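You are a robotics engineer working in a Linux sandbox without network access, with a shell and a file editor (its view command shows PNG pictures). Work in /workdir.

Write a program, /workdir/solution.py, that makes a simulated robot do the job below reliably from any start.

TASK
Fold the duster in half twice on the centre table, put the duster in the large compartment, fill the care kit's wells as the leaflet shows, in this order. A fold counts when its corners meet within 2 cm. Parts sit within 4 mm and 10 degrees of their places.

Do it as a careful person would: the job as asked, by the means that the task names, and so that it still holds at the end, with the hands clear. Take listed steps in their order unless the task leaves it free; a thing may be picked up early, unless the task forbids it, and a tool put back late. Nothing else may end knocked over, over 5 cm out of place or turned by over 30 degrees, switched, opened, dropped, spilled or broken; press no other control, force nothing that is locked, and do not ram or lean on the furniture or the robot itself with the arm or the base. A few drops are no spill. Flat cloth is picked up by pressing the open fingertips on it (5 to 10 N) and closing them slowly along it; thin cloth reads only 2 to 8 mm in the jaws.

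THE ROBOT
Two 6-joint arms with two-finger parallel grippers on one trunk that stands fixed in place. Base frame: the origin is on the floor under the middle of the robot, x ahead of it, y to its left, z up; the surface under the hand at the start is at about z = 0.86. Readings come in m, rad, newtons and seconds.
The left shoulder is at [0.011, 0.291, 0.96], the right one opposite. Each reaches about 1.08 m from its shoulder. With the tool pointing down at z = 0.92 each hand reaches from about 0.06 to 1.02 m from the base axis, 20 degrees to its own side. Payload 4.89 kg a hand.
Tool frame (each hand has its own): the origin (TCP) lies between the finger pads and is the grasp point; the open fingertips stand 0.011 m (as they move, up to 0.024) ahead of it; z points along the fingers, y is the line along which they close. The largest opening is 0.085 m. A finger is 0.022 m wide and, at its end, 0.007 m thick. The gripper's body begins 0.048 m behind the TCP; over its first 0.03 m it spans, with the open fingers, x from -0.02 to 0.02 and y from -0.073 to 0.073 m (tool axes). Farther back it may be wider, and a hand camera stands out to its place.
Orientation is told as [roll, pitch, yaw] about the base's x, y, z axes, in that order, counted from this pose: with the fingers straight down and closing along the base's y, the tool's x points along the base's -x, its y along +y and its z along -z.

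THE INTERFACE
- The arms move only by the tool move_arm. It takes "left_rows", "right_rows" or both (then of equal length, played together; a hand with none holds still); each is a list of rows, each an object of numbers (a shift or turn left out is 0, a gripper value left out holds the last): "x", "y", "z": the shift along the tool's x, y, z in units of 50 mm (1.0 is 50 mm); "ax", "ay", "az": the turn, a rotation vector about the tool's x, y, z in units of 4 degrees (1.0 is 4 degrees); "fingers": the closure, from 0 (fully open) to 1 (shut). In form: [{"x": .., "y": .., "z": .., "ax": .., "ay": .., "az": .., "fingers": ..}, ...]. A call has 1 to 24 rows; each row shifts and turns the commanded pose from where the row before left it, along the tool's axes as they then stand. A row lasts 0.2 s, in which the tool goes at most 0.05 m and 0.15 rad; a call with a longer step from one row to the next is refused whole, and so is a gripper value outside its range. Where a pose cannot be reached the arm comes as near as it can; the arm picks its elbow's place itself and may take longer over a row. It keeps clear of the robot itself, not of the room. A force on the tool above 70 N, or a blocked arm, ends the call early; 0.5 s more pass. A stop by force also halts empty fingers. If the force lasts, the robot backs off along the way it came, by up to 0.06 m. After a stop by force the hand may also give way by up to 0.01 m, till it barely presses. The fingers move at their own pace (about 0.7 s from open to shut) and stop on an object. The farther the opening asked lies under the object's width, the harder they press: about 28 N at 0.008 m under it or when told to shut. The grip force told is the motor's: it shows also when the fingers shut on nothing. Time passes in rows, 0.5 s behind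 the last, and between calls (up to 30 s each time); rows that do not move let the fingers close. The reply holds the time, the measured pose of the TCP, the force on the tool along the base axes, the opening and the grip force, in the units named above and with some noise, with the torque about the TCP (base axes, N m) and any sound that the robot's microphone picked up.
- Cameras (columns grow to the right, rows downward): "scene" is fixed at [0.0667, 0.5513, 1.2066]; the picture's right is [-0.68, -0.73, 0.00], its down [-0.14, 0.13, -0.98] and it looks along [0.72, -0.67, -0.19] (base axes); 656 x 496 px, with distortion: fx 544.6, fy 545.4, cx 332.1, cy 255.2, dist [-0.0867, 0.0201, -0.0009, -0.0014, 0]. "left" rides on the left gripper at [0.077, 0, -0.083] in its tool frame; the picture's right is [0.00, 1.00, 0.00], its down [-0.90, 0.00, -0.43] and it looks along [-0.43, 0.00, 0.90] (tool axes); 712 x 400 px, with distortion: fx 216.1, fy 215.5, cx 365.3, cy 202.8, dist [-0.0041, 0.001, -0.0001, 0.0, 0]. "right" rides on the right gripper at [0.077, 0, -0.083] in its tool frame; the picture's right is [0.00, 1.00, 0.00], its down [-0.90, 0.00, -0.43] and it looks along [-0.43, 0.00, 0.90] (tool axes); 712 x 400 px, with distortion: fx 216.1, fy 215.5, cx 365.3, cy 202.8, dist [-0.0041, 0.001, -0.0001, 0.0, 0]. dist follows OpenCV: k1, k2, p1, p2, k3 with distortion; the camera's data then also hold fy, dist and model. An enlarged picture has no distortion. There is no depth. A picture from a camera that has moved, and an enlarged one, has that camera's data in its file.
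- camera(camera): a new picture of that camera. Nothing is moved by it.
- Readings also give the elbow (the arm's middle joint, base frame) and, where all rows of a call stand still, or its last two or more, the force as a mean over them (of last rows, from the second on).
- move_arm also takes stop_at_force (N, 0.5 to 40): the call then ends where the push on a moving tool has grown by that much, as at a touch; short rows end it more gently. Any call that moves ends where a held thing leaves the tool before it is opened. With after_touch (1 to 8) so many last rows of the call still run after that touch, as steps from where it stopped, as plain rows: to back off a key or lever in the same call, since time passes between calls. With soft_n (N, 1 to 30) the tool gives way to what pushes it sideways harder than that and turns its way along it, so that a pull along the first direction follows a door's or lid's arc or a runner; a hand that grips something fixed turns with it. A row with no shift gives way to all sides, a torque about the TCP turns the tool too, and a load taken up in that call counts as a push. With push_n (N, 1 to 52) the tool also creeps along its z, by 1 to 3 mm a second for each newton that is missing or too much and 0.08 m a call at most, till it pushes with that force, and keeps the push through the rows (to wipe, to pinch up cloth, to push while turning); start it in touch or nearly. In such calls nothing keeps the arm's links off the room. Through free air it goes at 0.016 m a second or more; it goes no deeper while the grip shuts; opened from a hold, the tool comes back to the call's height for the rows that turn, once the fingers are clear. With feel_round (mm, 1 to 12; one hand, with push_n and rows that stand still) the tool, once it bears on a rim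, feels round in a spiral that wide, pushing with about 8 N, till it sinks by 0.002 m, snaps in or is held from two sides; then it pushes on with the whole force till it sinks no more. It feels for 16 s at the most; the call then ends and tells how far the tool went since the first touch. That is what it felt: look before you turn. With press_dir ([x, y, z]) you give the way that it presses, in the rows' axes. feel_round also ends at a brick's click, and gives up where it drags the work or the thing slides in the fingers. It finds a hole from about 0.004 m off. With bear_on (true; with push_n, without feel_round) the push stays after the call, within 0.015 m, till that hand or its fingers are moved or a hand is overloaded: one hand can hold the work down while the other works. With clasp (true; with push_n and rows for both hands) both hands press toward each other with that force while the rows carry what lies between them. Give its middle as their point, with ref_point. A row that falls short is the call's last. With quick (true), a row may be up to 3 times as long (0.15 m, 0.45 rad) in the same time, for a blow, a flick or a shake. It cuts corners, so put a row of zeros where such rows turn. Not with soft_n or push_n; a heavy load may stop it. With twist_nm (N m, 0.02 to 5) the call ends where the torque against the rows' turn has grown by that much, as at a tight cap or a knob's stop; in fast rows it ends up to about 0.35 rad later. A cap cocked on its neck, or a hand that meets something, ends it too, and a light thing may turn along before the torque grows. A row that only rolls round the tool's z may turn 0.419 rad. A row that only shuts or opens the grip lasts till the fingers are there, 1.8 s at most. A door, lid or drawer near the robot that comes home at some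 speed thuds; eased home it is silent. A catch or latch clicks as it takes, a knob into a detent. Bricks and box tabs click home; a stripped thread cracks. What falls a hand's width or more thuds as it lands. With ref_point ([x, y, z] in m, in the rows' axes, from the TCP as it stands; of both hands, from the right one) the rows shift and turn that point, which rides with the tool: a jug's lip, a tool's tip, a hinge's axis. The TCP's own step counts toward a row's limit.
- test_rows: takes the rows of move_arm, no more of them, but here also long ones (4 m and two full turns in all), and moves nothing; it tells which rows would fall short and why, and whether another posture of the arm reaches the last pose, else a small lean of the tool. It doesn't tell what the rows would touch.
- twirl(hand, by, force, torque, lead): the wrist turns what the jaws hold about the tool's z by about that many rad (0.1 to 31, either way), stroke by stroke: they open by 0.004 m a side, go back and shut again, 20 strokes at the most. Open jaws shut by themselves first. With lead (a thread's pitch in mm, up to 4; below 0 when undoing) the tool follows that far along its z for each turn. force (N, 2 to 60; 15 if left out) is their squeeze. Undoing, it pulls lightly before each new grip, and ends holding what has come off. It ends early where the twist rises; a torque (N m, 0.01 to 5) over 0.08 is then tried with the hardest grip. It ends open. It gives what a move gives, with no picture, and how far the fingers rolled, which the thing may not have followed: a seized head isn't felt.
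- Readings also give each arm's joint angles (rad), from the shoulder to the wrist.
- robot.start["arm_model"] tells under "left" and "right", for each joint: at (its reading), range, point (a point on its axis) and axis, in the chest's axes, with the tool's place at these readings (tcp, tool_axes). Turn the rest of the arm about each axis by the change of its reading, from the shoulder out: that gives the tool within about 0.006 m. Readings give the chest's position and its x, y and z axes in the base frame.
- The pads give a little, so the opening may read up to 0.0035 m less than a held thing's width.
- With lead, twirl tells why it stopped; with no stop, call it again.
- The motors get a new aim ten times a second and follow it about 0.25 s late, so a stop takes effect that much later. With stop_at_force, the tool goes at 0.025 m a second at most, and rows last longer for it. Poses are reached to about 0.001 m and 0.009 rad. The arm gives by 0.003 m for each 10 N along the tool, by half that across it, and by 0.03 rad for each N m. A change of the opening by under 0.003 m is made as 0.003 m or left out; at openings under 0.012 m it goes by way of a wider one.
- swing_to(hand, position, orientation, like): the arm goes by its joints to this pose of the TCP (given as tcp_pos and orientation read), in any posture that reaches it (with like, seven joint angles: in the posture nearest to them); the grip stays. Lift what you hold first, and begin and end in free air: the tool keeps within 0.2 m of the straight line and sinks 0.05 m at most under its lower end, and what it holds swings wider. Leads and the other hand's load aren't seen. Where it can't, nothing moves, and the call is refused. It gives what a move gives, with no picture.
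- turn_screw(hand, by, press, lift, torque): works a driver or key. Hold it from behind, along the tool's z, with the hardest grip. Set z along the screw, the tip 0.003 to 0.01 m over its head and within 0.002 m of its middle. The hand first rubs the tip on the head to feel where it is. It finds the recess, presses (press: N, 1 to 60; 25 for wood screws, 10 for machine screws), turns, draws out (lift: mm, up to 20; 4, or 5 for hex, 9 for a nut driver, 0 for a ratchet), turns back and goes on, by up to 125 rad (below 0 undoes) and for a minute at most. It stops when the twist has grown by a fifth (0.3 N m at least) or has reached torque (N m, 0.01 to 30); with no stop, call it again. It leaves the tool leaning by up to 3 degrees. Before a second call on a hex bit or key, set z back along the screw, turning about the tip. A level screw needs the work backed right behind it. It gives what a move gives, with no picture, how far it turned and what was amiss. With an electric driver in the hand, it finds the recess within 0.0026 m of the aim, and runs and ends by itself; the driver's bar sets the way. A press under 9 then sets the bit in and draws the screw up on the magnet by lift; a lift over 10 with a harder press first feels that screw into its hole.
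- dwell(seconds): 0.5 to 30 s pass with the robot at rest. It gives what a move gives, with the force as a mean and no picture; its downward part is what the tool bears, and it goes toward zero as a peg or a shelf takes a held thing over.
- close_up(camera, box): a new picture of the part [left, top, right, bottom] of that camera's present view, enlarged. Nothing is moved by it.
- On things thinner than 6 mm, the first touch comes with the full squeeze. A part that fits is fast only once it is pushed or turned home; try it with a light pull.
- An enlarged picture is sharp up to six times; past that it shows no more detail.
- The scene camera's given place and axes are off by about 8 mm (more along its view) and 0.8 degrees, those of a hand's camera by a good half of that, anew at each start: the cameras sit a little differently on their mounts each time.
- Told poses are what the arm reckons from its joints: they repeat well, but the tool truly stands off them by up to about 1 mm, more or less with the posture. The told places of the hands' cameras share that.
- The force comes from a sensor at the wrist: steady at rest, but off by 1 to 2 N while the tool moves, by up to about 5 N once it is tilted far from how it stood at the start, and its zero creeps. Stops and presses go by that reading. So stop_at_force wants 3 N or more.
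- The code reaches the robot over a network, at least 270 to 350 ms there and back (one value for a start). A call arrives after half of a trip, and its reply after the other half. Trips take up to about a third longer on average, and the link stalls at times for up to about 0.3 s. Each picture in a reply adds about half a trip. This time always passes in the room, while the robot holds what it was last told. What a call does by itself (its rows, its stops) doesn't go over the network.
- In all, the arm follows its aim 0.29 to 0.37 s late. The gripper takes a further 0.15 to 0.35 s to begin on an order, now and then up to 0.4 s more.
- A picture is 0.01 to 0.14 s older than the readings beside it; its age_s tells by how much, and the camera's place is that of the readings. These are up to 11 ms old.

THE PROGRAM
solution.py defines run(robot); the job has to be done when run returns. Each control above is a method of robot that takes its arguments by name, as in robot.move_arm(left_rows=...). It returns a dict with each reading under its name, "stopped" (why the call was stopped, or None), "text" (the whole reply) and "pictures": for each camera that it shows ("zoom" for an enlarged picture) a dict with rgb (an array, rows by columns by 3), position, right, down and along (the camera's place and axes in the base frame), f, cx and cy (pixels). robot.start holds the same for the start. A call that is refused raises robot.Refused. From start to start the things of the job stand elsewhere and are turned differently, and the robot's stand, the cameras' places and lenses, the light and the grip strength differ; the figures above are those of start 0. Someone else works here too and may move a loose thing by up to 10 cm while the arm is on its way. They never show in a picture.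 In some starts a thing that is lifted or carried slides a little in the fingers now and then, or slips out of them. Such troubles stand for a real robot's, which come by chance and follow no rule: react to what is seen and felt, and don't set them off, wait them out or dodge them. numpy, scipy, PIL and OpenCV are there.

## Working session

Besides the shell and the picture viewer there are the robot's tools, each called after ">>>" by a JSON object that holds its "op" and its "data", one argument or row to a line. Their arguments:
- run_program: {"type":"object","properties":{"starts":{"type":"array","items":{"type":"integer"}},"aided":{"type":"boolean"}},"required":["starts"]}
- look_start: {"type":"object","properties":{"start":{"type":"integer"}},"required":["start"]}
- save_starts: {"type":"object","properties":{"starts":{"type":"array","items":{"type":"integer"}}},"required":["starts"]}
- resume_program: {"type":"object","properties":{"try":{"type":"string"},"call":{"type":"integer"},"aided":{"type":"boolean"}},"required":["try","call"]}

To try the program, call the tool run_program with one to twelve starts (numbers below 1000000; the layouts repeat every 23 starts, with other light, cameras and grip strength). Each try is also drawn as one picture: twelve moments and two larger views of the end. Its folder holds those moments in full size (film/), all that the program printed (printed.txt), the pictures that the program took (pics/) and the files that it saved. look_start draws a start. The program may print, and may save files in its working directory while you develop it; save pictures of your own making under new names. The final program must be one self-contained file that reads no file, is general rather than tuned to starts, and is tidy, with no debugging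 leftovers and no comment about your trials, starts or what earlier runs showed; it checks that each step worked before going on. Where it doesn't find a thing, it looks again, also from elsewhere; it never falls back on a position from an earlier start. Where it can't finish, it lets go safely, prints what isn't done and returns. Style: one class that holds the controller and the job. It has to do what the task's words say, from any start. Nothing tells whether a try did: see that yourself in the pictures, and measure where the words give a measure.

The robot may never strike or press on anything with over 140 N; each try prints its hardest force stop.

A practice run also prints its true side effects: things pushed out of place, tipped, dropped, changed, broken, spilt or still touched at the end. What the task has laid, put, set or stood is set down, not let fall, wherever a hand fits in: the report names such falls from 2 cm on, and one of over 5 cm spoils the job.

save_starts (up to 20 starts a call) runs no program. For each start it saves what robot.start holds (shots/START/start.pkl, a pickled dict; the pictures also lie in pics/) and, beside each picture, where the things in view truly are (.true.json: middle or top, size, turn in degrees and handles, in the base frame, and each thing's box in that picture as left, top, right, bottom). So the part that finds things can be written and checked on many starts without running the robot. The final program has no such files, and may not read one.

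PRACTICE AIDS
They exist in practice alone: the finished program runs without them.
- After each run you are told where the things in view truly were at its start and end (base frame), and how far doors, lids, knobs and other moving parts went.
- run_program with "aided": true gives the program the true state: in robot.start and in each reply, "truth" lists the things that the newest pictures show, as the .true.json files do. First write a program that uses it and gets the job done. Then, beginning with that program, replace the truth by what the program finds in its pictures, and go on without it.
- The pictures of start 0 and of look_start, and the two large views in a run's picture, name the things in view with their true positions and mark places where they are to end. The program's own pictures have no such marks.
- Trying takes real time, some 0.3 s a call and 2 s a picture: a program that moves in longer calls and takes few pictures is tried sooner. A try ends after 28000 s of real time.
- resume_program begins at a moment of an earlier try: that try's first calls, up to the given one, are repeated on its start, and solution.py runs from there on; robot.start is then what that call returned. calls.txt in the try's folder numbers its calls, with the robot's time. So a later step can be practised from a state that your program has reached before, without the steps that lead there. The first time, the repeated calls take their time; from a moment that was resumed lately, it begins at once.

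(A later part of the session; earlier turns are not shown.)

```bash
cd /workdir; cat src/20_motion.py
```

```text
class CareKitJob:
    """The controller and the job."""

    def __init__(self, robot):
        self.robot = robot
        self.state = dict(robot.start)
        self.aim = {hand: self.pose(hand) for hand in HANDS}
        self.mount = {hand: np.zeros(6) for hand in HANDS}
        self.fixtures = {"table": [(vec(1.0, 0.0, TABLE - 0.5), np.eye(3), vec(0.6, 2.0, 0.5))]}
        self.white = {hand: None for hand in HANDS}
        self.case = None
        self.bench = None
        self.board = None
        self.zone = None
        self.lining = 0.0
        self.seated = set()
        self.grip = None
        self.parts = {}
        self.load = {hand: None for hand in HANDS}
        self.folds = 0
        self.spreads = 0
        self.stowings = 0
        self.stowed = False
        self.failed = []
        self.balked = []
        self.dice = np.random.default_rng(0)

    # ---- readings and plain motion ----

    def call(self, control, **arguments):
        try:
            reply = getattr(self.robot, control)(**arguments)
        except self.robot.Refused as refusal:
            raise Trouble(f"a call was refused: {refusal}") from refusal
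        self.state.update(reply)
        return reply

    def pose(self, hand):
        axes = Rotation.from_euler("xyz", self.state[hand + "_orientation"]).as_matrix() @ TOOL_DOWN
        return vec(*self.state[hand + "_tcp_pos"]), axes

    def width(self, hand):
        return self.state[hand + "_grip_width"]

    def play(self, paths, opening=None, **options):
        """Runs paths of equal length (hand: positions, axes); returns why they stopped, if they did."""
        rows = {}
        for hand, (points, axes) in paths.items():
            before = np.concatenate([[self.aim[hand][1]], axes[:-1]])
            steps = np.diff(points, axis=0, prepend=[self.aim[hand][0]])
            shifts = np.einsum("nij,ni->nj", before, steps) / 0.05
            turns = Rotation.from_matrix(before.transpose(0, 2, 1) @ axes).as_rotvec(degrees=True) / 4
            rows[hand] = [dict(zip(("x", "y", "z", "ax", "ay", "az"), map(float, row)))
                          for row in np.hstack([shifts, turns])]
            if opening is not None:
                for row, value in zip(rows[hand], np.broadcast_to(opening, len(points))):
                    row["fingers"] = float(np.clip(1 - value / FULL_OPENING, 0, 1))
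        stop = None
        for first in range(0, len(points), 24):
            reply = self.call("move_arm", **{hand + "_rows": rows[hand][first:first + 24] for hand in rows}, **options)
            stop = reply["stopped"] or ("out of reach" if "out of reach" in reply["text"] else None)
            if stop:
                break
        for hand, (points, axes) in paths.items():
            measured = self.pose(hand)
            strayed = np.linalg.norm(measured[0] - points[-1]) > 0.0025 or np.abs(measured[1] - axes[-1]).max() > 0.03
            self.aim[hand] = measured if stop or strayed else (points[-1], axes[-1])
        return stop

    def trace(self, ways, step=0.045, swing=0.13):
        """Row poses from the present aims through waypoints (each hand: pose), clear of the wrist's end stops."""
        now = {hand: self.aim[hand] for hand in ways[0]}
        pieces = {hand: [] for hand in now}
        for way in ways:
            ends, count = {}, 1
            for hand, (point, axes) in way.items():
                both = np.array([now[hand][0], point]), np.array([now[hand][1], axes])
                roll = self.skeleton(hand, *both)["roll"]
                ends[hand] = both[0], both[1][:, :, 2], roll
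                angle = max(Rotation.from_matrix(both[1][0].T @ axes).magnitude(), abs(roll[1] - roll[0]))
                count = max(count, int(np.ceil(max(np.linalg.norm(point - both[0][0]) / step, angle / swing) - 1e-6)))
            while True:
                share = np.linspace(0, 1, count + 1)[:, None]
                piece = {hand: self.rolled(hand, *(e[0] + share * (e[1] - e[0]) for e in ends[hand])) for hand in way}
                fastest = max(Rotation.from_matrix(axes[:-1].transpose(0, 2, 1) @ axes[1:]).magnitude().max()
                              for _, axes in piece.values())
                if fastest < 0.147 or count > 200:
                    break
                count += 1
            for hand, (points, axes) in piece.items():
                arm = self.skeleton(hand, points, axes)
                points = points - np.maximum(arm["stretch"] - STRETCH - 0.004, 0)[:, None] * unit(arm["root"] - SHOULDER[hand])
                pieces[hand].append((points[1:], axes[1:]))
            now = way
        return {hand: tuple(np.concatenate(column) for column in zip(*pieces[hand])) for hand in pieces}

    def move(self, ways, step=0.045, opening=None, **options):
        return self.play(self.trace(ways, step), opening, **options)

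    def shift(self, hands, by, **options):
        return self.move([{hand: (self.aim[hand][0] + by, self.aim[hand][1]) for hand in hands}], **options)

    def stay(self, hands, rows, opening=None, **options):
        return self.play({hand: tuple(np.repeat([a], rows, 0) for a in self.aim[hand]) for hand in hands},
                         opening, **options)

    # ---- arm model and clearances ----

    @staticmethod
    def skeleton(hand, points, axes):
        """The arm's joints, its stretch and the wrist's roll for arrays of tool poses."""
        pointing = axes[..., 2]
        wrist = points - WRIST_TO_TCP * pointing
        out = wrist - SHOULDER[hand]
        aside = np.arcsin(WRIST_ASIDE / np.maximum(np.hypot(out[:, 0], out[:, 1]), 0.2))
        azimuth = np.arctan2(out[:, 1], out[:, 0]) - SIDE[hand] * aside
        ahead = np.stack([np.cos(azimuth), np.sin(azimuth), 0 * azimuth], -1)
        across = np.cross(UP, ahead)
        link = unit(np.cross(pointing, across))
        knuckle = wrist - WRIST_LINK * link
        root = knuckle - SIDE[hand] * WRIST_ASIDE * across
        span = root - SHOULDER[hand]
        stretch = np.linalg.norm(span, axis=-1)
        along = (stretch ** 2 + UPPER_ARM ** 2 - FOREARM ** 2) / (2 * stretch)
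        rise = np.sqrt(np.maximum(UPPER_ARM ** 2 - along ** 2, 0))
        elbow = SHOULDER[hand] + along[:, None] * unit(span) + rise[:, None] * np.cross(unit(span), across)
        side = np.cross(pointing, link)
        roll = np.arctan2(-np.sum(axes[..., 0] * side, -1), -np.sum(axes[..., 0] * link, -1))
        return {"wrist": wrist, "link": link, "side": side, "knuckle": knuckle, "root": root, "elbow": elbow,
                "aside": knuckle - root, "stretch": stretch, "roll": roll, "skew": np.abs(np.sum(pointing * across, -1))}

    def rolled(self, hand, points, pointing, roll):
        """Tool poses from positions, pointing directions and the wrist's roll."""
        pointing = unit(pointing)
        arm = self.skeleton(hand, points, np.stack([pointing] * 3, -1))
        x = -np.cos(roll) * arm["link"] - np.sin(roll) * arm["side"]
        return points, np.stack([x, np.cross(pointing, x), pointing], -1)

    def reachable(self, hand, points, axes, stretch=STRETCH):
        arm = self.skeleton(hand, points, axes)
        return ((arm["stretch"] < stretch) & (arm["stretch"] > 0.175) & (np.abs(arm["roll"]) < 2.95)
                & (arm["skew"] < 0.9) & (arm["link"][:, 2] > -0.9))

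    @staticmethod
    def finger_balls(opening):
        """Balls (x, y, z, radius in the tool frame) that outline the two fingers' ends."""
        half, tip = opening / 2, tip_ahead(opening)
        profile = [(0.0, back) for back in (0.0, 0.006, 0.012, 0.018, 0.025)] + [(0.007, 0.0)]
        profile += [(0.0125, back) for back in (0.007, 0.014, 0.022, 0.036)]
        return np.array([(x, side * (half + y), tip - back, 0.0) for side in (-1, 1) for y, back in profile
                         for x in np.linspace(-0.011, 0.011, 3 if back else 5)])

    @staticmethod
    def hand_balls(opening):
        """Balls that outline the linkage, the gripper's body and the camera."""
        half, tip = opening / 2, tip_ahead(opening)
        bend = 0.05 + 0.08 * opening
        links = [(x, s * y, z, 0.011) for s in (-1, 1) for x in (-0.008, 0.008) for y, z in (
            (half + 0.004, tip - 0.046), (half + 0.022, tip - 0.051), ((half + 0.022 + bend) / 2, tip - 0.07),
            (bend + 0.002, tip - 0.09))]
        body = [(0, -0.012, -0.066, 0.02), (0, 0.012, -0.066, 0.02), (0, -0.024, -0.087, 0.02), (0, 0.024, -0.087, 0.02),
                (-0.04, 0, -0.096, 0.021), (0.081, -0.008, -0.099, 0.022), (0.081, 0.008, -0.099, 0.022),
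                (0.055, 0, -0.113, 0.012)]
        return np.array(links + body + [(0, 0, z, 0.043) for z in np.arange(-0.118, -0.28, -0.035)])

    def balls(self, hand, points, axes, opening, fingers=True, loaded=True):
        """Centres (pose, ball, 3) and radii of the balls that cover hand, load and arm."""
        local = [self.hand_balls(opening)]
        if fingers:
            local.append(self.finger_balls(opening))
            if loaded and self.load[hand] is not None:
                local.append(self.load[hand])
        local = np.vstack(local)
        arm = self.skeleton(hand, points, axes)
        bones = [(arm["wrist"], arm["knuckle"], (-0.2, 0.35, 0.7, 1.0), 0.046),
                 (arm["knuckle"], arm["root"], (0.33, 0.66, 1.0, 1.2), 0.046),
                 (arm["root"], arm["elbow"], np.arange(0.12, 0.9, 0.12), 0.046),
                 (arm["elbow"], arm["elbow"] + arm["aside"], (0.0, 0.5, 1.1), 0.07),
                 (arm["elbow"] + arm["aside"], SHOULDER[hand] + arm["aside"], (0.2, 0.4, 0.6), 0.065)]
        joints = np.stack([a + share * (b - a) for a, b, shares, _ in bones for share in shares], 1)
        centres = np.concatenate([points[:, None] + local[:, :3] @ axes.transpose(0, 2, 1), joints], 1)
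        return centres, np.concatenate([local[:, 3], [radius for *_, shares, radius in bones for _ in shares]])

    def distance(self, points, skip=()):
        """Signed distance of points from the known fixtures and parts."""
        nearest = np.full(points.shape[:-1], np.inf)
        for name, (solid, *hollows) in self.fixtures.items():
            if name not in skip:
                gaps = [box_distance(points, solid)] + [-box_distance(points, hollow) for hollow in hollows]
                nearest = np.minimum(nearest, np.max(gaps, 0))
        for name, part in self.parts.items():
            if name not in skip:
                nearest = np.minimum(nearest, self.part_distance(name, part, points))
        return nearest

    def part_distance(self, name, part, points):
        along = (points - part["foot"]) @ part["axis"]
        radial = np.sqrt(np.maximum(np.sum((points - part["foot"]) ** 2, -1) - along ** 2, 0))
        nearest = np.inf
        for radius, low, high, _ in PARTS[name]["shape"]:
            a, b = radial - radius, np.maximum(low - along, along - high)
            nearest = np.minimum(nearest, np.hypot(np.maximum(a, 0), np.maximum(b, 0)) + np.minimum(np.maximum(a, b), 0))
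        return nearest

    def clearance(self, hand, points, axes, opening, skip=(), loaded=True):
        centres, radii = self.balls(hand, points, axes, opening, loaded=loaded)
        return (self.distance(centres, skip) - radii).min(-1)

    @staticmethod
    def gap_between(first, second):
        """The gap between two sets of balls (centres, radii), pose by pose."""
        (a, ra), (b, rb) = first, second
        squares = np.sum(a * a, -1)[:, :, None] + np.sum(b * b, -1)[:, None] - 2 * a @ b.transpose(0, 2, 1)
        return (np.sqrt(np.maximum(squares, 0)) - ra[:, None] - rb).min((1, 2))

    def arms_apart(self, right, left, opening=0.04):
        """The gap between the two arms for pairs of poses."""
        return self.gap_between(*(self.balls(hand, *poses, opening, fingers=False) for hand, poses in zip(HANDS, (right, left))))

    def apart_from_other(self, hand, points, axes):
        poses = {other: tuple(a[None] for a in self.aim[other]) for other in HANDS}
        poses[hand] = points, axes
        return self.arms_apart(poses["right"], poses["left"], FULL_OPENING)

    # ---- planned motion ----

    @staticmethod
    def leanings(axes, most=1.0):
        """The given tool axes leant in all directions, least lean first, and the angles of lean."""
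        vectors = np.array([np.zeros(3)] + [angle * heading(direction) for angle in np.arange(0.1, most + 0.01, 0.1)
                                            for direction in np.arange(12) * np.pi / 6])
        return turn(vectors) @ axes, np.linalg.norm(vectors, axis=1)

    def within_reach(self, hand, point, axes):
        """The pose at a point with the least lean from the given axes that the arm reaches."""
        leant, _ = self.leanings(axes)
        good = self.reachable(hand, np.broadcast_to(point, (len(leant), 3)), leant, STRETCH - 0.004)
        return point, leant[np.argmax(good)]

    def travel(self, goals, opening=None, skip=(), margin=0.012, step=0.045):
        """Takes one or both hands to poses on the lowest way that is clear of everything."""
        size = {hand: max(self.width(hand), opening or 0.0) for hand in goals}
        best = None
        for height, back in [(0, 0)] + list(itertools.product((*np.arange(0.93, 1.05, 0.015), 1.08, 1.13, 1.19), (0.0, 0.1))):
            def over(hand, pose):
                home = unit(at_height(SHOULDER[hand] - pose[0], 0))
                return self.within_reach(hand, at_height(pose[0] + back * home, max(pose[0][2], height)), pose[1])
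            ways = [{hand: over(hand, poses[hand]) for hand in goals} for poses in (self.aim, goals)] if height else []
            fine = self.trace(ways + [goals], 0.012, 0.06)
            score = np.inf
            for hand, path in fine.items():
                gaps = self.clearance(hand, *path, size[hand], skip)
                travelled = np.cumsum(np.linalg.norm(np.diff(path[0], axis=0, prepend=path[0][:1]), axis=1))
                wanted = np.minimum(gaps[0] + 0.1 * travelled, gaps[-1] + 0.1 * (travelled[-1] - travelled)) - 0.002
                score = min(score, (gaps - np.minimum(wanted, margin)).min())
                if not self.reachable(hand, *path, STRETCH + 0.006).all():
                    score = min(score, -0.05)
            apart = (self.arms_apart(fine["right"], fine["left"]) if len(goals) == 2
                     else self.apart_from_other(hand, *fine[hand]))
            score = min(score, apart.min() - min(0.01, apart[0], apart[-1]))
            if best is None or score > best[0]:
                best = score, ways
            if score >= 0:
                break
        if best[0] < 0.004 - margin:
            raise Trouble("no clear way for the arm")
        stop = self.move(best[1] + [goals], step, opening)
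        if stop:
            raise Trouble("the arm was stopped: " + stop)

    def let_all_go(self):
        """Lowers a hand that still holds something till it touches, opens it, and lifts low hands clear."""
        self.fixtures.pop("unseen", None)
        self.grip = self.load["right"] = None
        for hand in HANDS:
            self.aim[hand] = self.pose(hand)
            if self.state[hand + "_grip_force"] > 1 and self.width(hand) > 0.0014:
                self.shift([hand], (TABLE - self.aim[hand][0][2]) * UP, step=0.005, stop_at_force=4)
            point, axes = self.aim[hand]
            if point[2] < 1.02:
                self.stay([hand], 3, min(self.width(hand) + 0.012, FULL_OPENING))
                self.move([{hand: self.within_reach(hand, at_height(point, 1.02), axes)}], 0.02)

    def rest_pose(self, hand):
        return vec(0.45, -SIDE[hand] * 0.36, 1.17), TOOL_DOWN

    def rest(self, *hands):
        away = {hand: self.rest_pose(hand) for hand in hands
                if np.linalg.norm(self.aim[hand][0] - self.rest_pose(hand)[0]) > 0.02}
        if away:
            self.travel(away)
```

```bash
cd /workdir; sed -n 1,300p src/50_duster.py
```

```text
    # ---- seeing the duster ----

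    def find_work_area(self):
        """Finds the bare table to the left of the board: from the table's edge, and up to the green tape dispenser."""
        near, far, _, left = self.board
        view = self.look("left", placed(self.bench, vec(near + 0.08, left + 0.25, TABLE)), 0.5, vec(0.26, 0.42, 0))
        cells = grid((near - 0.14, far + 0.1, left + 0.03, left + 0.7), 0.002, TABLE)
        pixels = project(view, placed(self.bench, cells))
        rise = np.median(np.diff(sample(view["tones"][..., 1], pixels[:70, :200]), axis=0), 1)
        edge = cells[np.argmax(rise) + 1, 0, 0] if rise.max() > 0.03 else near - 0.045
        green = ndimage.binary_opening(sample(likeness(view, "green"), pixels) > 0.5, iterations=4) & (cells[..., 1] > left + 0.25)
        x, y, _ = cells[green].min(0) if green.any() else cells[-1, -1]
        self.fixtures["dispenser"] = [box_on(self.bench, (x - 0.005, x + 0.5, y - 0.005, y + 0.5), TABLE, TABLE + 0.21)]
        self.fixtures["beside the dispenser"] = [box_on(self.bench, (edge, x + 0.5, y + 0.15, y + 0.5), TABLE, TABLE + 0.3)]
        self.zone = edge, far + 0.09, left, min(y, left + 0.5)

    def adjust_left_camera(self):
        """Finds, with the case's wells, how the left hand's camera is mounted."""
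        views = [self.look("left", self.plate_middle(), distance, vec(0.11, 0.07, 0), turn(yaw * UP) @ TOOL_DOWN)
                 for yaw, distance in ((-1.9, 0.27), (-0.6, 0.33), (0.9, 0.27))]
        self.fit_mount("left", views, 0.001)
        self.balance(self.developed(self.picture("left")))

    def measure_edge(self):
        """Measures the table's near edge from close by and from over the table, where its front face does not show."""
        view = self.look("left", self.on_table(0.07, 0.17, 0), 0.3, vec(0.11, 0.18, 0))
        cells = grid((self.zone[0] - 0.025, self.zone[0] + 0.025, self.zone[2] + 0.02, self.zone[2] + 0.33), 0.0005, TABLE)
        tones = sample(view["tones"], project(view, placed(self.bench, cells)))
        step = ndimage.gaussian_filter1d(np.median(np.linalg.norm(tones[4:] - tones[:-4], axis=-1), 1), 2)
        self.zone = cells[2 + np.argmax(step), 0, 0], *self.zone[1:]
        self.fixtures["table"] = [box_on(self.bench, (self.zone[0], 1.0, -2.0, 2.0), 0.0, TABLE)]

    def on_table(self, ahead, aside, up):
        """A place told from the work area's near right corner."""
        return placed(self.bench, vec(self.zone[0] + ahead, self.zone[2] + aside, TABLE + up))

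    def off_corner(self, points):
        """How far places lie from the work area's near right corner: ahead, aside and up."""
        return in_frame(self.bench, points) - vec(self.zone[0], self.zone[2], TABLE)

    def duster_in(self, view, area, height=TABLE + 0.003):
        """The duster's outline within an area of the board's frame: its border, its corners and its size."""
        cells = placed(self.bench, grid(area, 0.001, height))
        pixels = project(view, cells)
        shown = sample(self.unhidden(view), pixels) > 0.99
        colours, raw = sample(view["colours"], pixels), sample(view["rgb"], pixels)
        colours[inside(in_frame(self.case, cells), CASE_AREA, 0.012) & (colours[..., 0] - colours[..., 2] < 0.55)] = 1.0
        clipped = np.mean((raw[..., 0] > 251) & (raw[..., 2] < 130))
        mask = cloth_mask(colours, clipped, shown) if shown.mean() > 0.1 else None
        if mask is None or mask.sum() < 1500:
            return None
        border = cells[0, 0] + 0.001 * border_of(mask) @ turn(self.bench[2] * UP).T
        shade = np.log(cv2.GaussianBlur(colours[..., 1], (0, 0), 1.5) + 0.1)
        ripple = np.abs(shade - cv2.GaussianBlur(shade * mask, (0, 0), 8) / (cv2.GaussianBlur(1.0 * mask, (0, 0), 8) + 1e-6))
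        depth, hidden = ndimage.distance_transform_edt(mask), ~ndimage.binary_erosion(shown, iterations=3)
        corners = corners_of(border)
        for corner in corners:
            apart = np.linalg.norm(cells - corner["point"], axis=-1)
            rough = np.percentile(np.append(ripple[(depth > 5) & (apart < 0.045)], 0), 95)
            corner["mark"] = corner["square"] * np.exp(-(rough / 0.12) ** 2) * (apart[hidden].min() > 0.006)
        return {"border": border, "corners": corners, "area": mask.sum() * 1e-6, "whole": np.sum(mask & hidden) < 100,
                "inner": cells[depth > min(25, 0.7 * depth.max())], "mask": mask, "colours": colours, "cells": cells}

    def see_duster(self):
        """Looks at the work area from above, and farther round if the duster is not there."""
        near, far, right, left = self.zone
        for aside in (0.0, -0.25, 0.2):
            area = near - 0.05, far + 0.3 * abs(aside), right - 0.04 + aside, left + aside
            pose = self.viewpoint("left", self.on_table(0.15, 0.2 + aside, 0), 0.49, alone=True)
            self.travel({"right": self.rest_pose("right"), "left": pose}, FULL_OPENING)
            self.call("dwell", seconds=0.5)
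            duster = self.duster_in(self.close_up("left", placed(self.bench, grid(area, 0.01, TABLE))), area)
            if duster:
                return {**duster, "whole": duster["whole"] and aside == 0}
        raise Trouble("the duster was not found")

    def edge_holds(self, duster):
        """Pairs of places to pinch on one hem, at a corner and as far from it as the hem can be followed.

        A tuck falls out where it hangs crosswise, so hems along which the duster is at its longest are worth most.
        """
        border, holds = duster["border"], []
        for corner, way in itertools.product(duster["corners"] if duster["area"] > 0.33 * DUSTER ** 2 else [], (-1, 1)):
            count, end = straight_run(border, corner["index"], way), None
            for other in duster["corners"]:
                steps = way * (other["index"] - corner["index"]) % len(border)
                apart = np.linalg.norm(other["point"] - corner["point"])
                if other["mark"] > 0.3 and 0.9 * DUSTER < 0.001 * steps < 1.1 * DUSTER and 0.75 * DUSTER < apart < 1.06 * DUSTER:
                    count, end = steps, other
            if count > 115 and corner["mark"] > 0.1:
                hem = stretch_of(border, corner["index"], corner["index"] + way * count)
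                along = unit(hem[-1] - hem[0])
                first = corner["point"] + BESIDE * corner["sides"][way] + WITHIN * corner["sides"][-way]
                last = (end["point"] + BESIDE * end["sides"][-way] + WITHIN * end["sides"][way] if end
                        else hem[-20 - count // 18] + WITHIN * way * np.cross(UP, along))
                extent = np.ptp(border @ along) + 0.02 * abs(along @ heading(self.bench[2]))
                worth = 0.001 * count * (corner["mark"] + (end["mark"] if end else 0.0)) ** 0.5 * np.clip(extent / DUSTER, 0.88, 1) ** 6
                holds.append({"points": np.array([first, last]), "slack": False, "length": DUSTER - WITHIN - 0.015, "worth": worth})
        return holds

    @staticmethod
    def tip_holds(duster):
        """Pairs of places to pinch: at a tip of the outline, and beside another tip that lies far from it.

        Held askew like this, the duster's free corners do not come to lie on each other.
        """
        border, holds = duster["border"], []
        for (tip, other), way in itertools.product(itertools.permutations(duster["corners"], 2), (-1, 1)):
            index = other["index"] + 85 * way
            middle, along, wavy = line_through(stretch_of(border, index - 15, index + 15))
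            points = np.array([tip["point"] + 0.024 * tip["inward"], middle + 0.012 * np.cross(UP, along)])
            span = min(np.linalg.norm(tip["point"] - other["point"]), 0.25, np.linalg.norm(points[1] - points[0]) + 0.08)
            holds.append({"points": points, "slack": True, "length": 0.27,
                          "worth": 0.15 * span * (1 + 0.4 * tip["mark"] + 0.2 * other["mark"] - min(100 * wavy, 0.3))})
        return holds

    def flaw_allowed(self):
        """How far a side's corners may be from square; the longer the duster has been spread in vain, the farther."""
        return 0.016 if self.folds else 0.0085 + 0.0003 * self.spreads

    def side_to_hold(self, duster):
        """The ends, from right to left, of the side to take the duster by; None if it does not lie fit for that.

        One layer wrinkles if it is turned far, so there it has to be the near side. Its far part need not be flat.
        """
        box = rectangle_round(duster["border"])
        sides = np.stack([box, np.roll(box, 1, 0)], 1)
        if self.folds:
            sizes = np.sort(np.linalg.norm(sides[:2, 1] - sides[:2, 0], axis=1))
            log("sizes", sizes * 1000)
            fit = np.abs(sizes - vec(DUSTER / 2, DUSTER / self.folds) - SPRING).max() < MISFIT
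            length, play, least = DUSTER / 2 + SPRING, 0.014, -0.3
        else:
            fit, length, play, least = duster["area"] > 0.66 * DUSTER ** 2, DUSTER, 0.012, 0.93
        left = heading(self.bench[2] + np.pi / 2 - 0.3 * (self.folds == 1))
        for ends in sorted(sides, key=lambda ends: -unit(ends[1] - ends[0]) @ left):
            ends, flaw = measured_side(duster["border"], ends)
            side = ends[1] - ends[0]
            if fit and unit(side) @ left > least:
                log("side", self.folds, flaw * 1000, (length - np.linalg.norm(side)) * 1000, self.side_err(ends))
                if flaw < self.flaw_allowed() and abs(np.linalg.norm(side) - length) < play:
                    return ends
        return None

    def trailing_side(self, ahead):
        """The ends of the side that trails so far from the table's edge, each seen from the hand on its side, and its flaw."""
        aside = self.off_corner(self.tips())[:, 1] + vec(-INSET, INSET)
        ends, borders = np.array([self.on_table(ahead, y, 0.003) for y in aside]), []
        for hand, end in zip(HANDS, ends):
            x, y, _ = in_frame(self.bench, end)
            area = x - 0.07, x + 0.095, y - 0.085 + 0.01 * SIDE[hand], y + 0.085 + 0.01 * SIDE[hand]
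            patch = self.duster_in(self.close_up(hand, placed(self.bench, grid(area, 0.005, TABLE))), area)
            if patch is None:
                return ends, np.inf
            borders.append(patch["border"][inside(in_frame(self.bench, patch["border"]), area, -0.004)])
        return measured_side(np.vstack(borders), ends)

    def lies_stowed(self):
        """Whether the duster is seen lying in the compartment, still folded."""
        self.rest("left")
        self.look_for_case()
        middle = placed(self.case, vec(0, (COMPARTMENT_AREA[2] + COMPARTMENT_AREA[3]) / 2, CASE_FLOOR))
        view = self.look("right", middle, 0.36, vec(0.15, 0.15, 0))
        x, y, _ = in_frame(self.bench, middle)
        duster = self.duster_in(view, widened((x, x, y, y), 0.15), CASE_FLOOR + 0.008)
        if duster is None:
            return False
        box = rectangle_round(duster["border"])
        sizes = np.linalg.norm(box[1:3] - box[:2], axis=1)
        log("stowed sizes", sizes * 1000, duster["area"] / DUSTER ** 2)
        return (np.abs(sizes - DUSTER / 2 - SPRING).max() < MISFIT
                and inside(in_frame(self.case, duster["border"]), COMPARTMENT_AREA, 0.005).all())

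    # ---- planning for two hands on the duster ----

    def leant_options(self, hand, tip, wanted, grip):
        """Poses near wanted axes that put the fingertips at a place, their balls, and the cost of those in reach and clear.

        For a pinch they lean only about their closing direction, so that both touch, and the corners that touch are aimed.
        """
        if grip == "shut":
            (axes, lean), twist = self.leanings(wanted), 0.0
        else:
            leans, twists, pivot = ((np.arange(-14, 15) * 0.05, np.arange(-2, 3) * 0.3, wanted[:, 1]) if grip == "pinch"
                                    else (np.arange(-1, 5) * 0.07, np.arange(-2, 3) * 0.1, np.cross(UP, unit(at_height(wanted[:, 2], 0)))))
            lean, twist = np.reshape(np.meshgrid(leans, twists), (2, -1))
            axes = turn(np.outer(twist, UP)) @ turn(np.outer(lean, pivot)) @ wanted
        opening = PINCH_OPENING * (grip == "pinch")
        points = tip - tip_ahead(opening) * axes[..., 2]
        if grip == "pinch":
            points += 0.009 * np.clip(6 * axes[:, 2, :1], -1, 1) * axes[..., 0]
        if grip != "clamp":
            points[:, 2] = tip[2] - (axes[:, 2] @ self.finger_balls(opening)[:, :3].T).min(1)
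        centres, radii = self.balls(hand, points, axes, opening, fingers=False)
        good = self.reachable(hand, points, axes) & ((self.distance(centres) - radii).min(-1) > 0.01)
        if grip == "clamp":
            good &= self.reachable(hand, points - 0.02 * heading(self.bench[2]), axes)
        return {"points": points, "axes": axes, "centres": centres.astype(np.float32), "radii": radii.astype(np.float32),
                "cost": np.where(good, lean ** 2 + twist ** 2, np.inf)}

    def both(self, tips, lean, facing, grip="shut", before=None, limit=1.5):
        """The best poses for the hands at two tips, leant about their line and with the cameras along it, and the cost.

        Poses that point like those before are preferred.
        """
        line = unit(at_height(tips[1] - tips[0], 0))
        options = [self.leant_options(hand, tip, turn(-lean * line) @ tool_axes(-UP, np.cross(way * line, UP)), grip)
                   for hand, tip, way in zip(HANDS, tips, facing)]
        cost = np.add.outer(*[option["cost"] + (0.3 * np.sum((option["axes"][..., 2] - before[hand][1][:, 2]) ** 2, -1) if before else 0)
                              for hand, option in zip(HANDS, options)])
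        order = np.argsort(cost, axis=None)[:np.sum(cost < limit)]
        for chunk in filter(len, np.split(order, range(10, len(order), 200))):
            pairs = np.unravel_index(chunk, cost.shape)
            apart = self.gap_between(*[(option["centres"][picks], option["radii"]) for option, picks in zip(options, pairs)]) > 0.016
            if apart.any():
                best = tuple(picks[np.argmax(apart)] for picks in pairs)
                return {hand: (option["points"][pick], option["axes"][pick]) for hand, option, pick in zip(HANDS, options, best)}, cost[best]
        return None, np.inf

    def course_cost(self, stations, facing, grip, limit):
        """The cost of gripping at the first station and going through the others without a wrist unwinding."""
        total, before = 0.0, None
        for index, (tips, lean) in enumerate(stations):
            weight = 1 / (len(stations) - 1) if index else 3.0
            poses, cost = self.both(tips, lean, facing, "shut" if index else grip, limit=min((limit - total) / weight, 1.4 if index else 1.0))
            total += weight * cost
            if poses is None:
                return np.inf
            rolls = vec(*[self.skeleton(hand, poses[hand][0][None], poses[hand][1][None])["roll"][0] for hand in HANDS])
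            if index and np.abs(rolls - before).max() > np.pi:
                return np.inf
            before = rolls
        return total

    def best_course(self, points, courses, grip):
        """Shares two places to grip out to the hands, and picks the cameras' facing and one of the courses; None if none will do.

        A course has a cost, and a way that gives its stations (the fingertips and their lean) for the span between them.
        """
        best, span = None, np.linalg.norm(points[1] - points[0])
        grips = [(points, 0.0), (points[::-1], 0.0)] if grip == "pinch" else [(points, CLAMP_LEAN)]
        for (shared, lean), (extra, way) in itertools.product(grips, courses):
            stations = way(span)
            extra += 0.1 * (1 - unit(shared[1] - shared[0]) @ unit(np.diff(stations[-1][0], axis=0)[0]))
            for facing in ((1, -1), (-1, -1), (1, 1), (-1, 1))[::1 if span > 0.17 else -1]:
                limit = best["cost"] if best else np.inf
                cost = extra + self.course_cost([(shared, lean), *stations], facing, grip, limit - extra)
                if cost < limit:
                    best = {"cost": cost, "poses": self.both(shared, lean, facing, grip)[0], "way": way, "facing": facing}
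        return best

    def over_the_edge(self, length):
        """The way that lays down what hangs so far from the fingertips: down beyond the table's edge and in over it.

        The edge sweeps the hem backward, so that it cannot tuck under.
        """
        def way(span):
            aside = np.clip((self.zone[3] - self.zone[2] - span) / 2, 0.045, MARGIN + INSET)
            return [(np.array([self.on_table(ahead, y, up) for y in (aside, aside + span)]), 0.0)
                    for ahead, up in ((-0.045, length + 0.05), (-0.045, 0.025 + 0.25 * length), (0.05, 0.04),
                                      (length + 0.01, 0.028), (length + 0.03, 0.013))]
        return way

    def stowing_courses(self):
        """Ways to bring the hanging duster over the compartment and lay it down there, best with the hands backing."""
        near, far, right, left = COMPARTMENT_AREA
        for angle, side, aside in itertools.product(np.radians([90, 0, 180]), (-1, 1), (0.0, 0.012)):
            line = heading(angle)
            away = side * np.cross(line, UP)
            middle = vec((near + far) / 2 - aside * abs(line[0]), (right + left) / 2 + aside * abs(line[1]), CASE_FLOOR)

            def way(span, middle=middle, away=away, line=line, side=side):
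                path = [(middle + vec(-0.04, 0.22, STOW_PATH[0][1]), 0.0)] + [(middle + s * away + h * UP, lean) for s, h, lean in STOW_PATH]
                return [(placed(self.case, point + np.outer([-0.5, 0.5], span * line)), -side * lean) for point, lean in path]
            yield 10 * aside + 0.3 * (side > 0), way

    # ---- handling the duster ----

    def tips(self):
        return np.array([point + tip_ahead(0) * axes[:, 2] for point, axes in map(self.pose, HANDS)])

    def span(self):
        return np.linalg.norm(np.diff(self.tips(), axis=0))

    def holding(self):
        """The hands that have cloth between their shut fingers."""
        return [hand for hand in HANDS if 0.0014 < self.width(hand) < 0.02 and self.state[hand + "_grip_force"] > 1]

    def lead(self, plan, stations, step, **options):
        """Takes the hands that hold the duster through stations; their line turns without shrinking."""
        ways, now = [self.aim], self.tips()
        for tips, lean in stations:
            first, last = now[1] - now[0], tips[1] - tips[0]
            angle = np.arctan2(np.cross(first, last)[2], first @ last)
            count = int(max(abs(angle) / 0.25, np.linalg.norm(tips - now, axis=1).max() / 0.07)) + 1
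            for share in np.arange(1, count + 1) / count:
                line = (1 - share) * turn(share * angle * UP) @ first + share * turn((share - 1) * angle * UP) @ last
                middle = (1 - share) * now.mean(0) + share * tips.mean(0)
                poses = self.both(middle + np.outer([-0.5, 0.5], line), lean, plan["facing"], before=ways[-1])[0]
```

```bash
cd /workdir; sed -n 300,600p src/50_duster.py; cat src/60_job.py src/dbg.py e17.py
```

```text
                poses = self.both(middle + np.outer([-0.5, 0.5], line), lean, plan["facing"], before=ways[-1])[0]
                ways += [poses] if poses else []
            now = tips
        if poses is None:
            raise Trouble("the hands cannot take the duster there")
        stop = self.move(ways[1:], step, 0.0, **options)
        if stop or len(self.holding()) < 2:
            raise Trouble("the duster slipped, or the arms were stopped")

    def lift(self, plan, height):
        self.lead(plan, [(at_height(self.tips().T, [TABLE + height] * 2).T, 0.0)], 0.025)

    def pinch(self, poses):
        """Presses the open fingertips on the cloth, closes them slowly and lifts a little."""
        self.travel({hand: self.within_reach(hand, point + 0.06 * UP, axes) for hand, (point, axes) in poses.items()}, PINCH_OPENING)
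        if self.move([{hand: (point - back * axes[:, 2], axes) for hand, (point, axes) in poses.items()} for back in (0.025, 0.008)], 0.02):
            raise Trouble("the fingers did not get down to the duster")
        self.stay(poses, 5, push_n=7)
        if self.stay(poses, 7, np.linspace(PINCH_OPENING, 0, 8)[1:], push_n=7):
            self.stay(poses, 3, 0.0)
        self.shift(poses, 0.02 * UP, step=0.007, opening=0.0)
        self.note("pinched")

    def release(self, hands):
        self.stay(hands, 4, np.linspace(0.012, 0.03, 4))
        self.move([{hand: self.within_reach(hand, self.aim[hand][0] + 0.07 * UP, self.aim[hand][1]) for hand in hands}], 0.02)

    @staticmethod
    def jaws(poses, opening, by=0.0):
        """Poses for an opening that leave the lower fingertip where it is in the given shut poses, or so far from there."""
        return {hand: (point + by + (tip_ahead(0) - tip_ahead(opening)) * axes[:, 2] + np.sign(axes[2, 1]) * opening / 2 * axes[:, 1], axes)
                for hand, (point, axes) in poses.items()}

    def clamp(self, ends, courses):
        """Takes the side that juts over the table's edge by its faces: a finger rises under each end and the other shuts on it.

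        Returns the plan for going on, or None if a hand has missed or has bunched the cloth.
        """
        aside = self.off_corner(ends)[:, 1] + vec(INSET, -INSET)
        plan = self.best_course(np.array([self.on_table(-0.004, y, 0.002) for y in aside]), courses, "clamp")
        if plan is None:
            raise Trouble("the hands cannot take the duster at the table's edge")
        log("CLAMP", plan["cost"], plan["facing"], vec(*[np.arccos(-plan["poses"][h][1][2, 2]) for h in HANDS]))
        back, down = -0.03 * heading(self.bench[2]), -0.026 * UP
        self.travel(self.jaws(plan["poses"], CLAMP_OPENING, back - down), CLAMP_OPENING)
        if self.move([self.jaws(plan["poses"], CLAMP_OPENING, by) for by in (back + down, down, 0.0)], 0.008):
            raise Trouble("the fingers did not get under the duster")
        self.note("under")
        openings = np.append(np.linspace(CLAMP_OPENING, 0, 8)[1:], [0.0, 0.0])
        rows = [self.jaws(plan["poses"], opening) for opening in openings]
        self.play({hand: tuple(map(np.array, zip(*[row[hand] for row in rows]))) for hand in HANDS}, openings)
        self.note("clamped")
        if len(self.holding()) == 2 and max(map(self.width, HANDS)) < 0.0055 + 0.0015 * self.folds:
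            return plan
        self.unclamp(HANDS)
        return None

    def unclamp(self, hands):
        """Lifts the upper fingers off the cloth and draws the lower ones out from under it."""
        poses = {hand: self.aim[hand] for hand in hands}
        self.move([self.jaws(poses, opening) for opening in (0.007, 0.014, 0.014, 0.014)], opening=0.014)
        drawn = {hand: (point - 0.035 * axes[:, 2], axes) for hand, (point, axes) in self.aim.items() if hand in hands}
        self.move([drawn], 0.006)
        self.move([{hand: self.within_reach(hand, point + 0.04 * UP, axes) for hand, (point, axes) in drawn.items()}], 0.02)

    def let_down(self):
        """Draws the hands back. If they still hold the duster, one of them lays it in the work area first."""
        self.aim = {hand: self.pose(hand) for hand in HANDS}
        keeper = self.holding()[-1:]
        for hand in HANDS:
            if hand not in keeper:
                self.unclamp([hand])
                self.rest(hand)
        for hand in keeper:
            axes = tool_axes(-UP, self.aim[hand][1][:, 1])
            rise = self.within_reach(hand, at_height(self.aim[hand][0], TABLE + 0.36), axes)
            self.move([{hand: self.within_reach(hand, at_height(rise[0], max(self.aim[hand][0][2], TABLE + 0.1)), axes)}], 0.03)
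            self.travel({hand: self.within_reach(hand, self.on_table(0.08, 0.17, 0.36), axes)}, step=0.03)
            self.move([{hand: self.within_reach(hand, self.on_table(0.28, 0.17, 0.05), axes)}], 0.025)
            self.release([hand])

    def fetch(self, duster):
        """Pinches the duster with one hand, wherever it lies, and lays it in the work area."""
        self.rest(*HANDS)
        places = duster["inner"][self.off_corner(duster["inner"])[:, 0] > 0.025]
        for place in self.dice.permutation(places)[:20]:
            tip = at_height(place, self.support(place) + 0.006)
            for hand, angle in itertools.product(HANDS[::-1], np.arange(4) * np.pi / 2):
                option = self.leant_options(hand, tip, turn(angle * UP) @ TOOL_DOWN, "pinch")
                best = np.argmin(option["cost"])
                if option["cost"][best] < 0.3 and self.distance(tip + 0.02 * UP) > 0.025:
                    log("FETCH", hand, self.off_corner(tip))
                    self.pinch({hand: (option["points"][best], option["axes"][best])})
                    return self.let_down()
        raise Trouble("the duster lies out of the hands' reach")

    def tauten(self):
        """Draws the left hand away from the right till the cloth between them is straight; returns their distance."""
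        tips, span = self.tips(), self.span()
        if span < 0.34 and self.shift(["left"], (0.345 - span) * unit(tips[1] - tips[0]), step=0.004, stop_at_force=3):
            return self.span() - 0.012
        return self.span()

    def spread(self, duster):
        """Lifts the duster by the best hold that the hands can take and that has not failed, and drags it out over the table.

        Every so often its hems are passed over, as they may be creases that would stay in.
        """
        holds, options = self.tip_holds(duster) + (self.edge_holds(duster) if self.spreads % 7 else []), []
        self.spreads += 1
        for hold in sorted(holds, key=lambda hold: -hold["worth"]):
            if options and hold["worth"] < max(option[0] for option in options):
                break
            tried = any(np.linalg.norm(hold["points"] - point, axis=1).min() < 0.015 for point in self.failed)
            if not tried and self.off_corner(hold["points"]).min(0)[:2].min() > 0.015:
                plan = self.best_course(hold["points"], [(0.0, self.over_the_edge(hold["length"]))], "pinch")
                options += [(hold["worth"] / (1 + 0.4 * plan["cost"]), hold, plan)] if plan else []
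        if not options:
            self.failed = []
            return self.fetch(duster)
        _, hold, plan = max(options, key=lambda option: option[0])
        log("SPREAD", "tips" if hold["slack"] else "edge", False, hold["worth"], plan["cost"], plan["facing"], self.cloth_err(hold["points"]), self.off_corner(hold["points"])[:, :2] * 1000)
        self.failed += list(hold["points"])
        self.pinch(plan["poses"])
        self.lift(plan, 0.2)
        self.lead(plan, plan["way"](self.span())[:1], 0.03)
        self.lead(plan, plan["way"](self.tauten() if hold["slack"] else self.span())[1:], 0.018)
        self.release(HANDS)
        self.failed = []

    def slide(self, duster, ends, ahead):
        """Presses the left hand's open fingertips on the flat duster, and turns and shifts a side to lie so far from the edge."""
        along = unit(ends[1] - ends[0])
        inward = np.cross(along, UP)
        angle = -np.arctan2(*in_frame(vec(0, 0, self.bench[2]), inward)[1::-1])
        spot, line = (ends.mean(0) + DUSTER / 2 * inward, inward) if self.folds == 1 else (ends.mean(0) + 0.07 * inward, along)
        shares = np.linspace(0, 1, int(abs(angle) / 0.06) + 2)
        border, start = self.off_corner(duster["border"]), self.off_corner(spot)
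        reach = np.array([((border - start) @ turn(share * angle * UP).T).min(0) for share in shares])
        goal = vec(ahead, MARGIN, 0) - turn(angle * UP) @ (self.off_corner(ends[0]) - start)
        near = max(border[:, 0].min(), 0.005) if abs(angle) > 0.3 else border[:, 0].min()
        corners = np.column_stack([0 * shares + near, np.interp(shares, [0, 1], [border[:, 1].min(), goal[1] + reach[-1, 1]]), 0 * shares])
        points = np.array([self.on_table(x, y, 0.009 + tip_ahead(FULL_OPENING)) for x, y, _ in (start, *(corners - reach), goal)])
        turns = turn(np.outer(np.concatenate([[0], shares, [1]]), angle * UP))
        axes = min((turns @ tool_axes(-UP, way * line) for way in (1, -1)),
                   key=lambda axes: np.abs(np.unwrap(self.skeleton("left", points, axes)["roll"])).max())
        if not self.reachable("left", points, axes).all() or self.clearance("left", points + 0.01 * UP, axes, FULL_OPENING).min() < 0.005:
            raise Trouble("the hand cannot slide the duster from there")
        log("SLIDE", self.folds, angle, (goal - start)[:2] * 1000)
        self.travel({"left": (points[0] + 0.035 * UP, axes[0])}, FULL_OPENING)
        self.move([{"left": (points[0], axes[0])}], 0.02)
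        self.stay(["left"], 5, push_n=6)
        points[:, 2] = self.aim["left"][0][2]
        self.move([{"left": pose} for pose in zip(points[1:], axes[1:])], 0.01, push_n=6)
        self.shift(["left"], 0.04 * UP, step=0.02)

    def bring_over_edge(self, duster, ends):
        """Slides the duster till a side juts over the table's edge; returns that side's ends, or None if they are not there yet.

        What juts out may droop and then seems shorter, so the slide has to start from a side that lies on the table.
        """
        if self.off_corner(ends)[:, 0].min() < -0.006:
            return self.slide(duster, ends, 0.025)
        self.slide(duster, ends, -OVERHANG - SLIDE_LAG)
        wanted = np.array([self.on_table(-OVERHANG, MARGIN + aside, 0.003) for aside in (0, np.linalg.norm(ends[1] - ends[0]))])
        seen, flaw = measured_side(self.see_duster()["border"], wanted)
        self.note("SLID")
        ahead, aside, _ = self.off_corner(seen).T
        log("juts", flaw * 1000, ahead * 1000, aside * 1000)
        if flaw > 0.02 or np.abs(seen - wanted).max() > 0.018 or ahead.mean() > -0.005:
            return None
        return np.array([self.on_table(x, y, 0.003) for x, y in zip(np.minimum(ahead, 0.002 - OVERHANG), aside)])

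    def fold(self, ends):
        """Clamps a side, drags the duster out behind it, and brings it back onto the trailing side; tells whether it did."""
        flaps = -0.004 - self.off_corner(ends)[:, 0] + LANDING
        length = DUSTER - flaps.mean()
        plan = self.clamp(ends, [(0.0, self.over_the_edge(length))])
        if plan is None:
            return False
        span = self.span() - 0.001
        stations = plan["way"](span)
        self.lift(plan, 0.17)
        self.lead(plan, stations[:1], 0.03)
        self.lead(plan, stations[1:-1], 0.018)
        self.note("out")
        upper = DUSTER / 2 - flaps.mean()
        self.lead(plan, [(stations[-2][0] - back * upper * heading(self.bench[2]) + (up * upper - 0.028) * UP, 0.0)
                         for back, up in ((0.4, 0.62), (0.95, 0.95))], 0.018)
        trailing, flaw = self.trailing_side(0.02)
        short = np.linalg.norm(ends[1] - ends[0]) - np.linalg.norm(trailing[1] - trailing[0])
        ahead = self.off_corner(trailing)[:, 0]
        self.note("apex")
        log("trailing", flaw * 1000, short * 1000, ahead * 1000, self.side_err(trailing))
        if flaw > self.flaw_allowed() or abs(short) > 0.016 or np.abs(ahead - 0.018).max() > 0.023 or ahead.mean() > 0.028:
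            self.lead(plan, stations[-2:], 0.018)
            self.release(HANDS)
            return False
        along = unit(trailing[1] - trailing[0])
        inward = np.cross(along, UP)
        landing = at_height(trailing.mean(0), TABLE) + np.outer([-0.5, 0.5], span * along) + np.outer(flaps, inward)
        arc = [(0.57, 0.8, 0.3), (0.38, 0.63, 0.5), (0.16, 0.34, 0.7), (0.0, 0.06, 0.8)]
        self.lead(plan, [(landing + upper * (back * inward + up * UP), lean) for back, up, lean in arc], 0.012)
        self.note("down")
        self.unclamp(HANDS)
        self.note("free")
        log("FOLDED")
        return True

    def stow(self, ends):
        """Clamps the folded duster's open side and lays the duster in the compartment; tells whether the hands had it."""
        self.rest("left")
        self.look_for_case()
        plan = self.clamp(ends, list(self.stowing_courses()))
        if plan is None:
            return False
        span = self.span() - 0.001
        self.lift(plan, 0.1)
        for first in (0, 1, 1):
            stations = plan["way"](span)
            log("STOW", unit(at_height(stations[-1][0][0] - stations[1][0][0], 0)), stations[-1][1])
            self.lead(plan, stations[first:2], 0.025)
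            self.note("hang")
            if not self.case_was_moved():
                self.lead(plan, stations[2:4], 0.012)
                if not self.case_was_moved():
                    break
        self.lead(plan, stations[4:], 0.005, stop_at_force=12)
        self.note("down")
        log("leans", vec(*[np.arccos(-self.aim[h][1][2, 2]) for h in HANDS]))
        self.unclamp(HANDS)
        self.note("STOWED")
        return True

    def clear_work_area(self):
        """Stands the parts that are on the duster's side of the board, or in the case, somewhere else."""
        for name in list(PARTS) * 5:
            if name in self.parts and name not in self.seated:
                middle = self.middle(name)
                if in_frame(self.bench, middle)[1] > self.board[3] - 0.065 or inside(in_frame(self.case, middle), CASE_AREA):
                    self.move_part(name, False)

    def fold_and_stow(self):
        """Spreads the duster out, folds it twice and stows it, each step after a new look. What goes wrong is begun anew."""
        tries = 0
        for _ in range(20):
            try:
                duster = self.see_duster()
                self.note("SEEN %d %.2f" % (self.folds, duster["area"] / DUSTER ** 2))
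                ends = self.side_to_hold(duster) if duster["whole"] and tries < 4 else None
                tries += 1
                if ends is None:
                    self.folds = tries = 0
                    (self.spread if duster["whole"] else self.fetch)(duster)
                    continue
                ends = self.bring_over_edge(duster, ends)
                if ends is not None and self.folds < 2 and self.fold(ends):
                    self.folds += 1
                    self.spreads = tries = 0
                elif ends is not None and self.folds == 2 and self.stow(ends):
                    self.stowings += 1
                    self.stowed = self.lies_stowed()
                    if self.stowed or self.stowings == 3:
                        self.lining = LINING
                        return
                    self.folds = 0
            except Trouble as trouble:
                log("TROUBLE", trouble)
                self.let_down()
        raise Trouble("the duster would not lie right")

    # ---- the job ----

    def learn_case(self):
        self.rest("left")
        self.find_case()
        self.rest("right")

    def learn_work_area(self):
        self.find_work_area()
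        self.adjust_left_camera()
        self.measure_edge()
        self.rest("left")

    def withdraw(self):
        self.rest(*HANDS)

    def persist(self, step):
        """Does a step, and takes it up again with free hands if it breaks off; tells whether it came to its end."""
        for _ in range(3):
            try:
                step()
                return True
            except MISHAPS as mishap:
                print("Broken off:", mishap)
                log("BROKEN", __import__("traceback").format_exc()[-150:])
                with contextlib.suppress(*MISHAPS):
                    self.let_all_go()
                    self.withdraw()
        return False

    def work(self):
        """Does the steps in their order, as far as they go, and prints what is not done."""
        for step in (self.learn_case, self.learn_work_area, self.survey, self.clear_work_area, self.fold_and_stow, self.fill_wells):
            if not self.persist(step):
                break
        self.persist(self.withdraw)
        undone = ["the duster is not folded twice"] if self.folds < 2 else []
        undone += [] if self.stowed else ["the duster is not seen lying folded in the large compartment"]
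        undone += [f"the {name} is not in its well" for name in PARTS if name not in self.seated]
        print("Not done: " + "; ".join(undone) + "." if undone else "Done.")


def run(robot):
    CareKitJob(robot).work()

import pickle, time, sys
_log = open('log.txt', 'w');_job=[];_dump=open('views.pkl','wb');LIMIT=[900]
def log(*a):
    _log.write('%4.0f '%(_job[0].state['time_s'] if _job else 0)+' '.join(str(np.round(x, 3 if np.abs(x).max()<1.5 else 1).tolist()) if isinstance(x, (np.ndarray, np.floating, float)) else str(x).replace('\n',' ')[:150] for x in a) + '\n'); _log.flush()
def thing(s, name):
    for t in s.state.get('truth', []):
        if t['name'] == name: s.__dict__.setdefault('_seen', {})[name] = t
    return s.__dict__.get('_seen', {}).get(name)
TN=dict(zip(PARTS,['fret oil bottle','polish bottle','guitar slide','dusting brush','lube stick','bridge pin tube','wax pot','pick tin']))
def _err(s,name,part):
    t=[t for t in s.state.get('truth', []) if t['name']==TN[name]]
    if not t:return 'err ?'
    return 'err %s tilt %s/%.0f'%(np.round((part['foot']+part['axis']*s.length(name)/2-t[0]['centre'])*1000,1).tolist(),t[0]['tilt'],np.degrees(np.arccos(np.clip(part['axis'][2],-1,1))))
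CareKitJob.err=_err
_init=CareKitJob.__init__
def _i(s,r):_init(s,r);_job.append(s)
CareKitJob.__init__=_i
_call=CareKitJob.call
def _c(s,control,**k):
    if s.state['time_s']-s.robot.start['time_s']>LIMIT[0]:raise RuntimeError('time limit')
    r=_call(s,control,**k)
    if 'out of reach' in r['text'] or (r['stopped'] and 'stop_at_force' not in k):
        log('STOP',r['stopped'],[l[:140] for l in r['text'].split('\n') if 'reach' in l][:1],[(round(float(a['stretch'][0]),3),round(float(a['roll'][0]),2)) for a in (s.skeleton(h,*(x[None] for x in s.pose(h))) for h in HANDS)])
    return r
CareKitJob.call=_c
_view=CareKitJob.view_of;_n=[0]
def _v(s,hand,picture):
    v=_view(s,hand,picture);f=sys._getframe(2);by=[]
    while f and len(by)<3:by.append(f.f_code.co_name);f=f.f_back
    d={k:v[k] for k in('hand','told','focal','centre','dist','tool','opening')};d['png']=cv2.imencode('.png',np.ascontiguousarray(v['rgb']),[cv2.IMWRITE_PNG_COMPRESSION,1])[1]
    pickle.dump(dict(view=d,by=by,t=s.state['time_s'],truth=s.state.get('truth'),job={k:x for k,x in s.__dict__.items() if k not in('robot','state','_seen') and not callable(x)},state={k:x for k,x in s.state.items() if k not in('pictures','truth','text')}),_dump);_dump.flush()
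    return v
CareKitJob.view_of=_v

def _note(s,tag):
    d=thing(s,'duster');o=0
    f=lambda P:' '.join('(%d,%d,%d)'%tuple(np.round(s.off_corner(vec(*p))*1000)) for p in P)
    log(tag,d['lies_open'],f(d['own_corners']),'| tips',f(s.tips()),'w',vec(s.width('right'),s.width('left'))*1000+1e-3,'%d/%d'%tuple(s.state[h+'_grip_force'] for h in HANDS))
CareKitJob.note=_note
def _cerr(s,pts):
    C=np.array(thing(s,'duster')['own_corners'])[:,:2];D=np.linalg.norm(pts[:,None,:2]-C,axis=-1)
    return ' '.join('c%d:%d'%(d.argmin(),d.min()*1000) for d in D)+' span %d'%(np.linalg.norm(pts[1]-pts[0])*1000)
CareKitJob.cloth_err=_cerr

def _crerr(s,pts):
    C=np.array(thing(s,'duster')['own_corners'])[:,:2];n=np.cross(UP,unit(pts[1]-pts[0]))[:2]
    return 'side '+str(np.round((C-pts[0,:2])@n*1000).astype(int).tolist())+' span %d'%(np.linalg.norm(pts[1]-pts[0])*1000)
CareKitJob.crease_err=_crerr
def _serr(s,ends):
    C=np.array(thing(s,'duster')['own_corners']);o=[]
    for e in ends:o.append(np.round((C[np.linalg.norm((C-e)[:,:2],axis=1)<.03]-at_height(e,TABLE))*1000).astype(int).tolist())
    return 'true-seen '+str(o).replace(' ','')
CareKitJob.side_err=_serr
def guarded(f):
    def run(robot):
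        import traceback
        try:f(robot)
        except Exception:_log.write(traceback.format_exc()[-700:]);_log.flush()
    return run
@guarded
def run(robot):
    s=CareKitJob(robot);LIMIT[0]=1700
    _c=s.call;s._seen={}
    def call(control,**k):
        r=_c(control,**k)
        for t in r.get('truth') or []:s._seen[t['name']]=t
        return r
    s.call=call
    s.work();log('FINISHED',len(s.seated));s.note('END')
```

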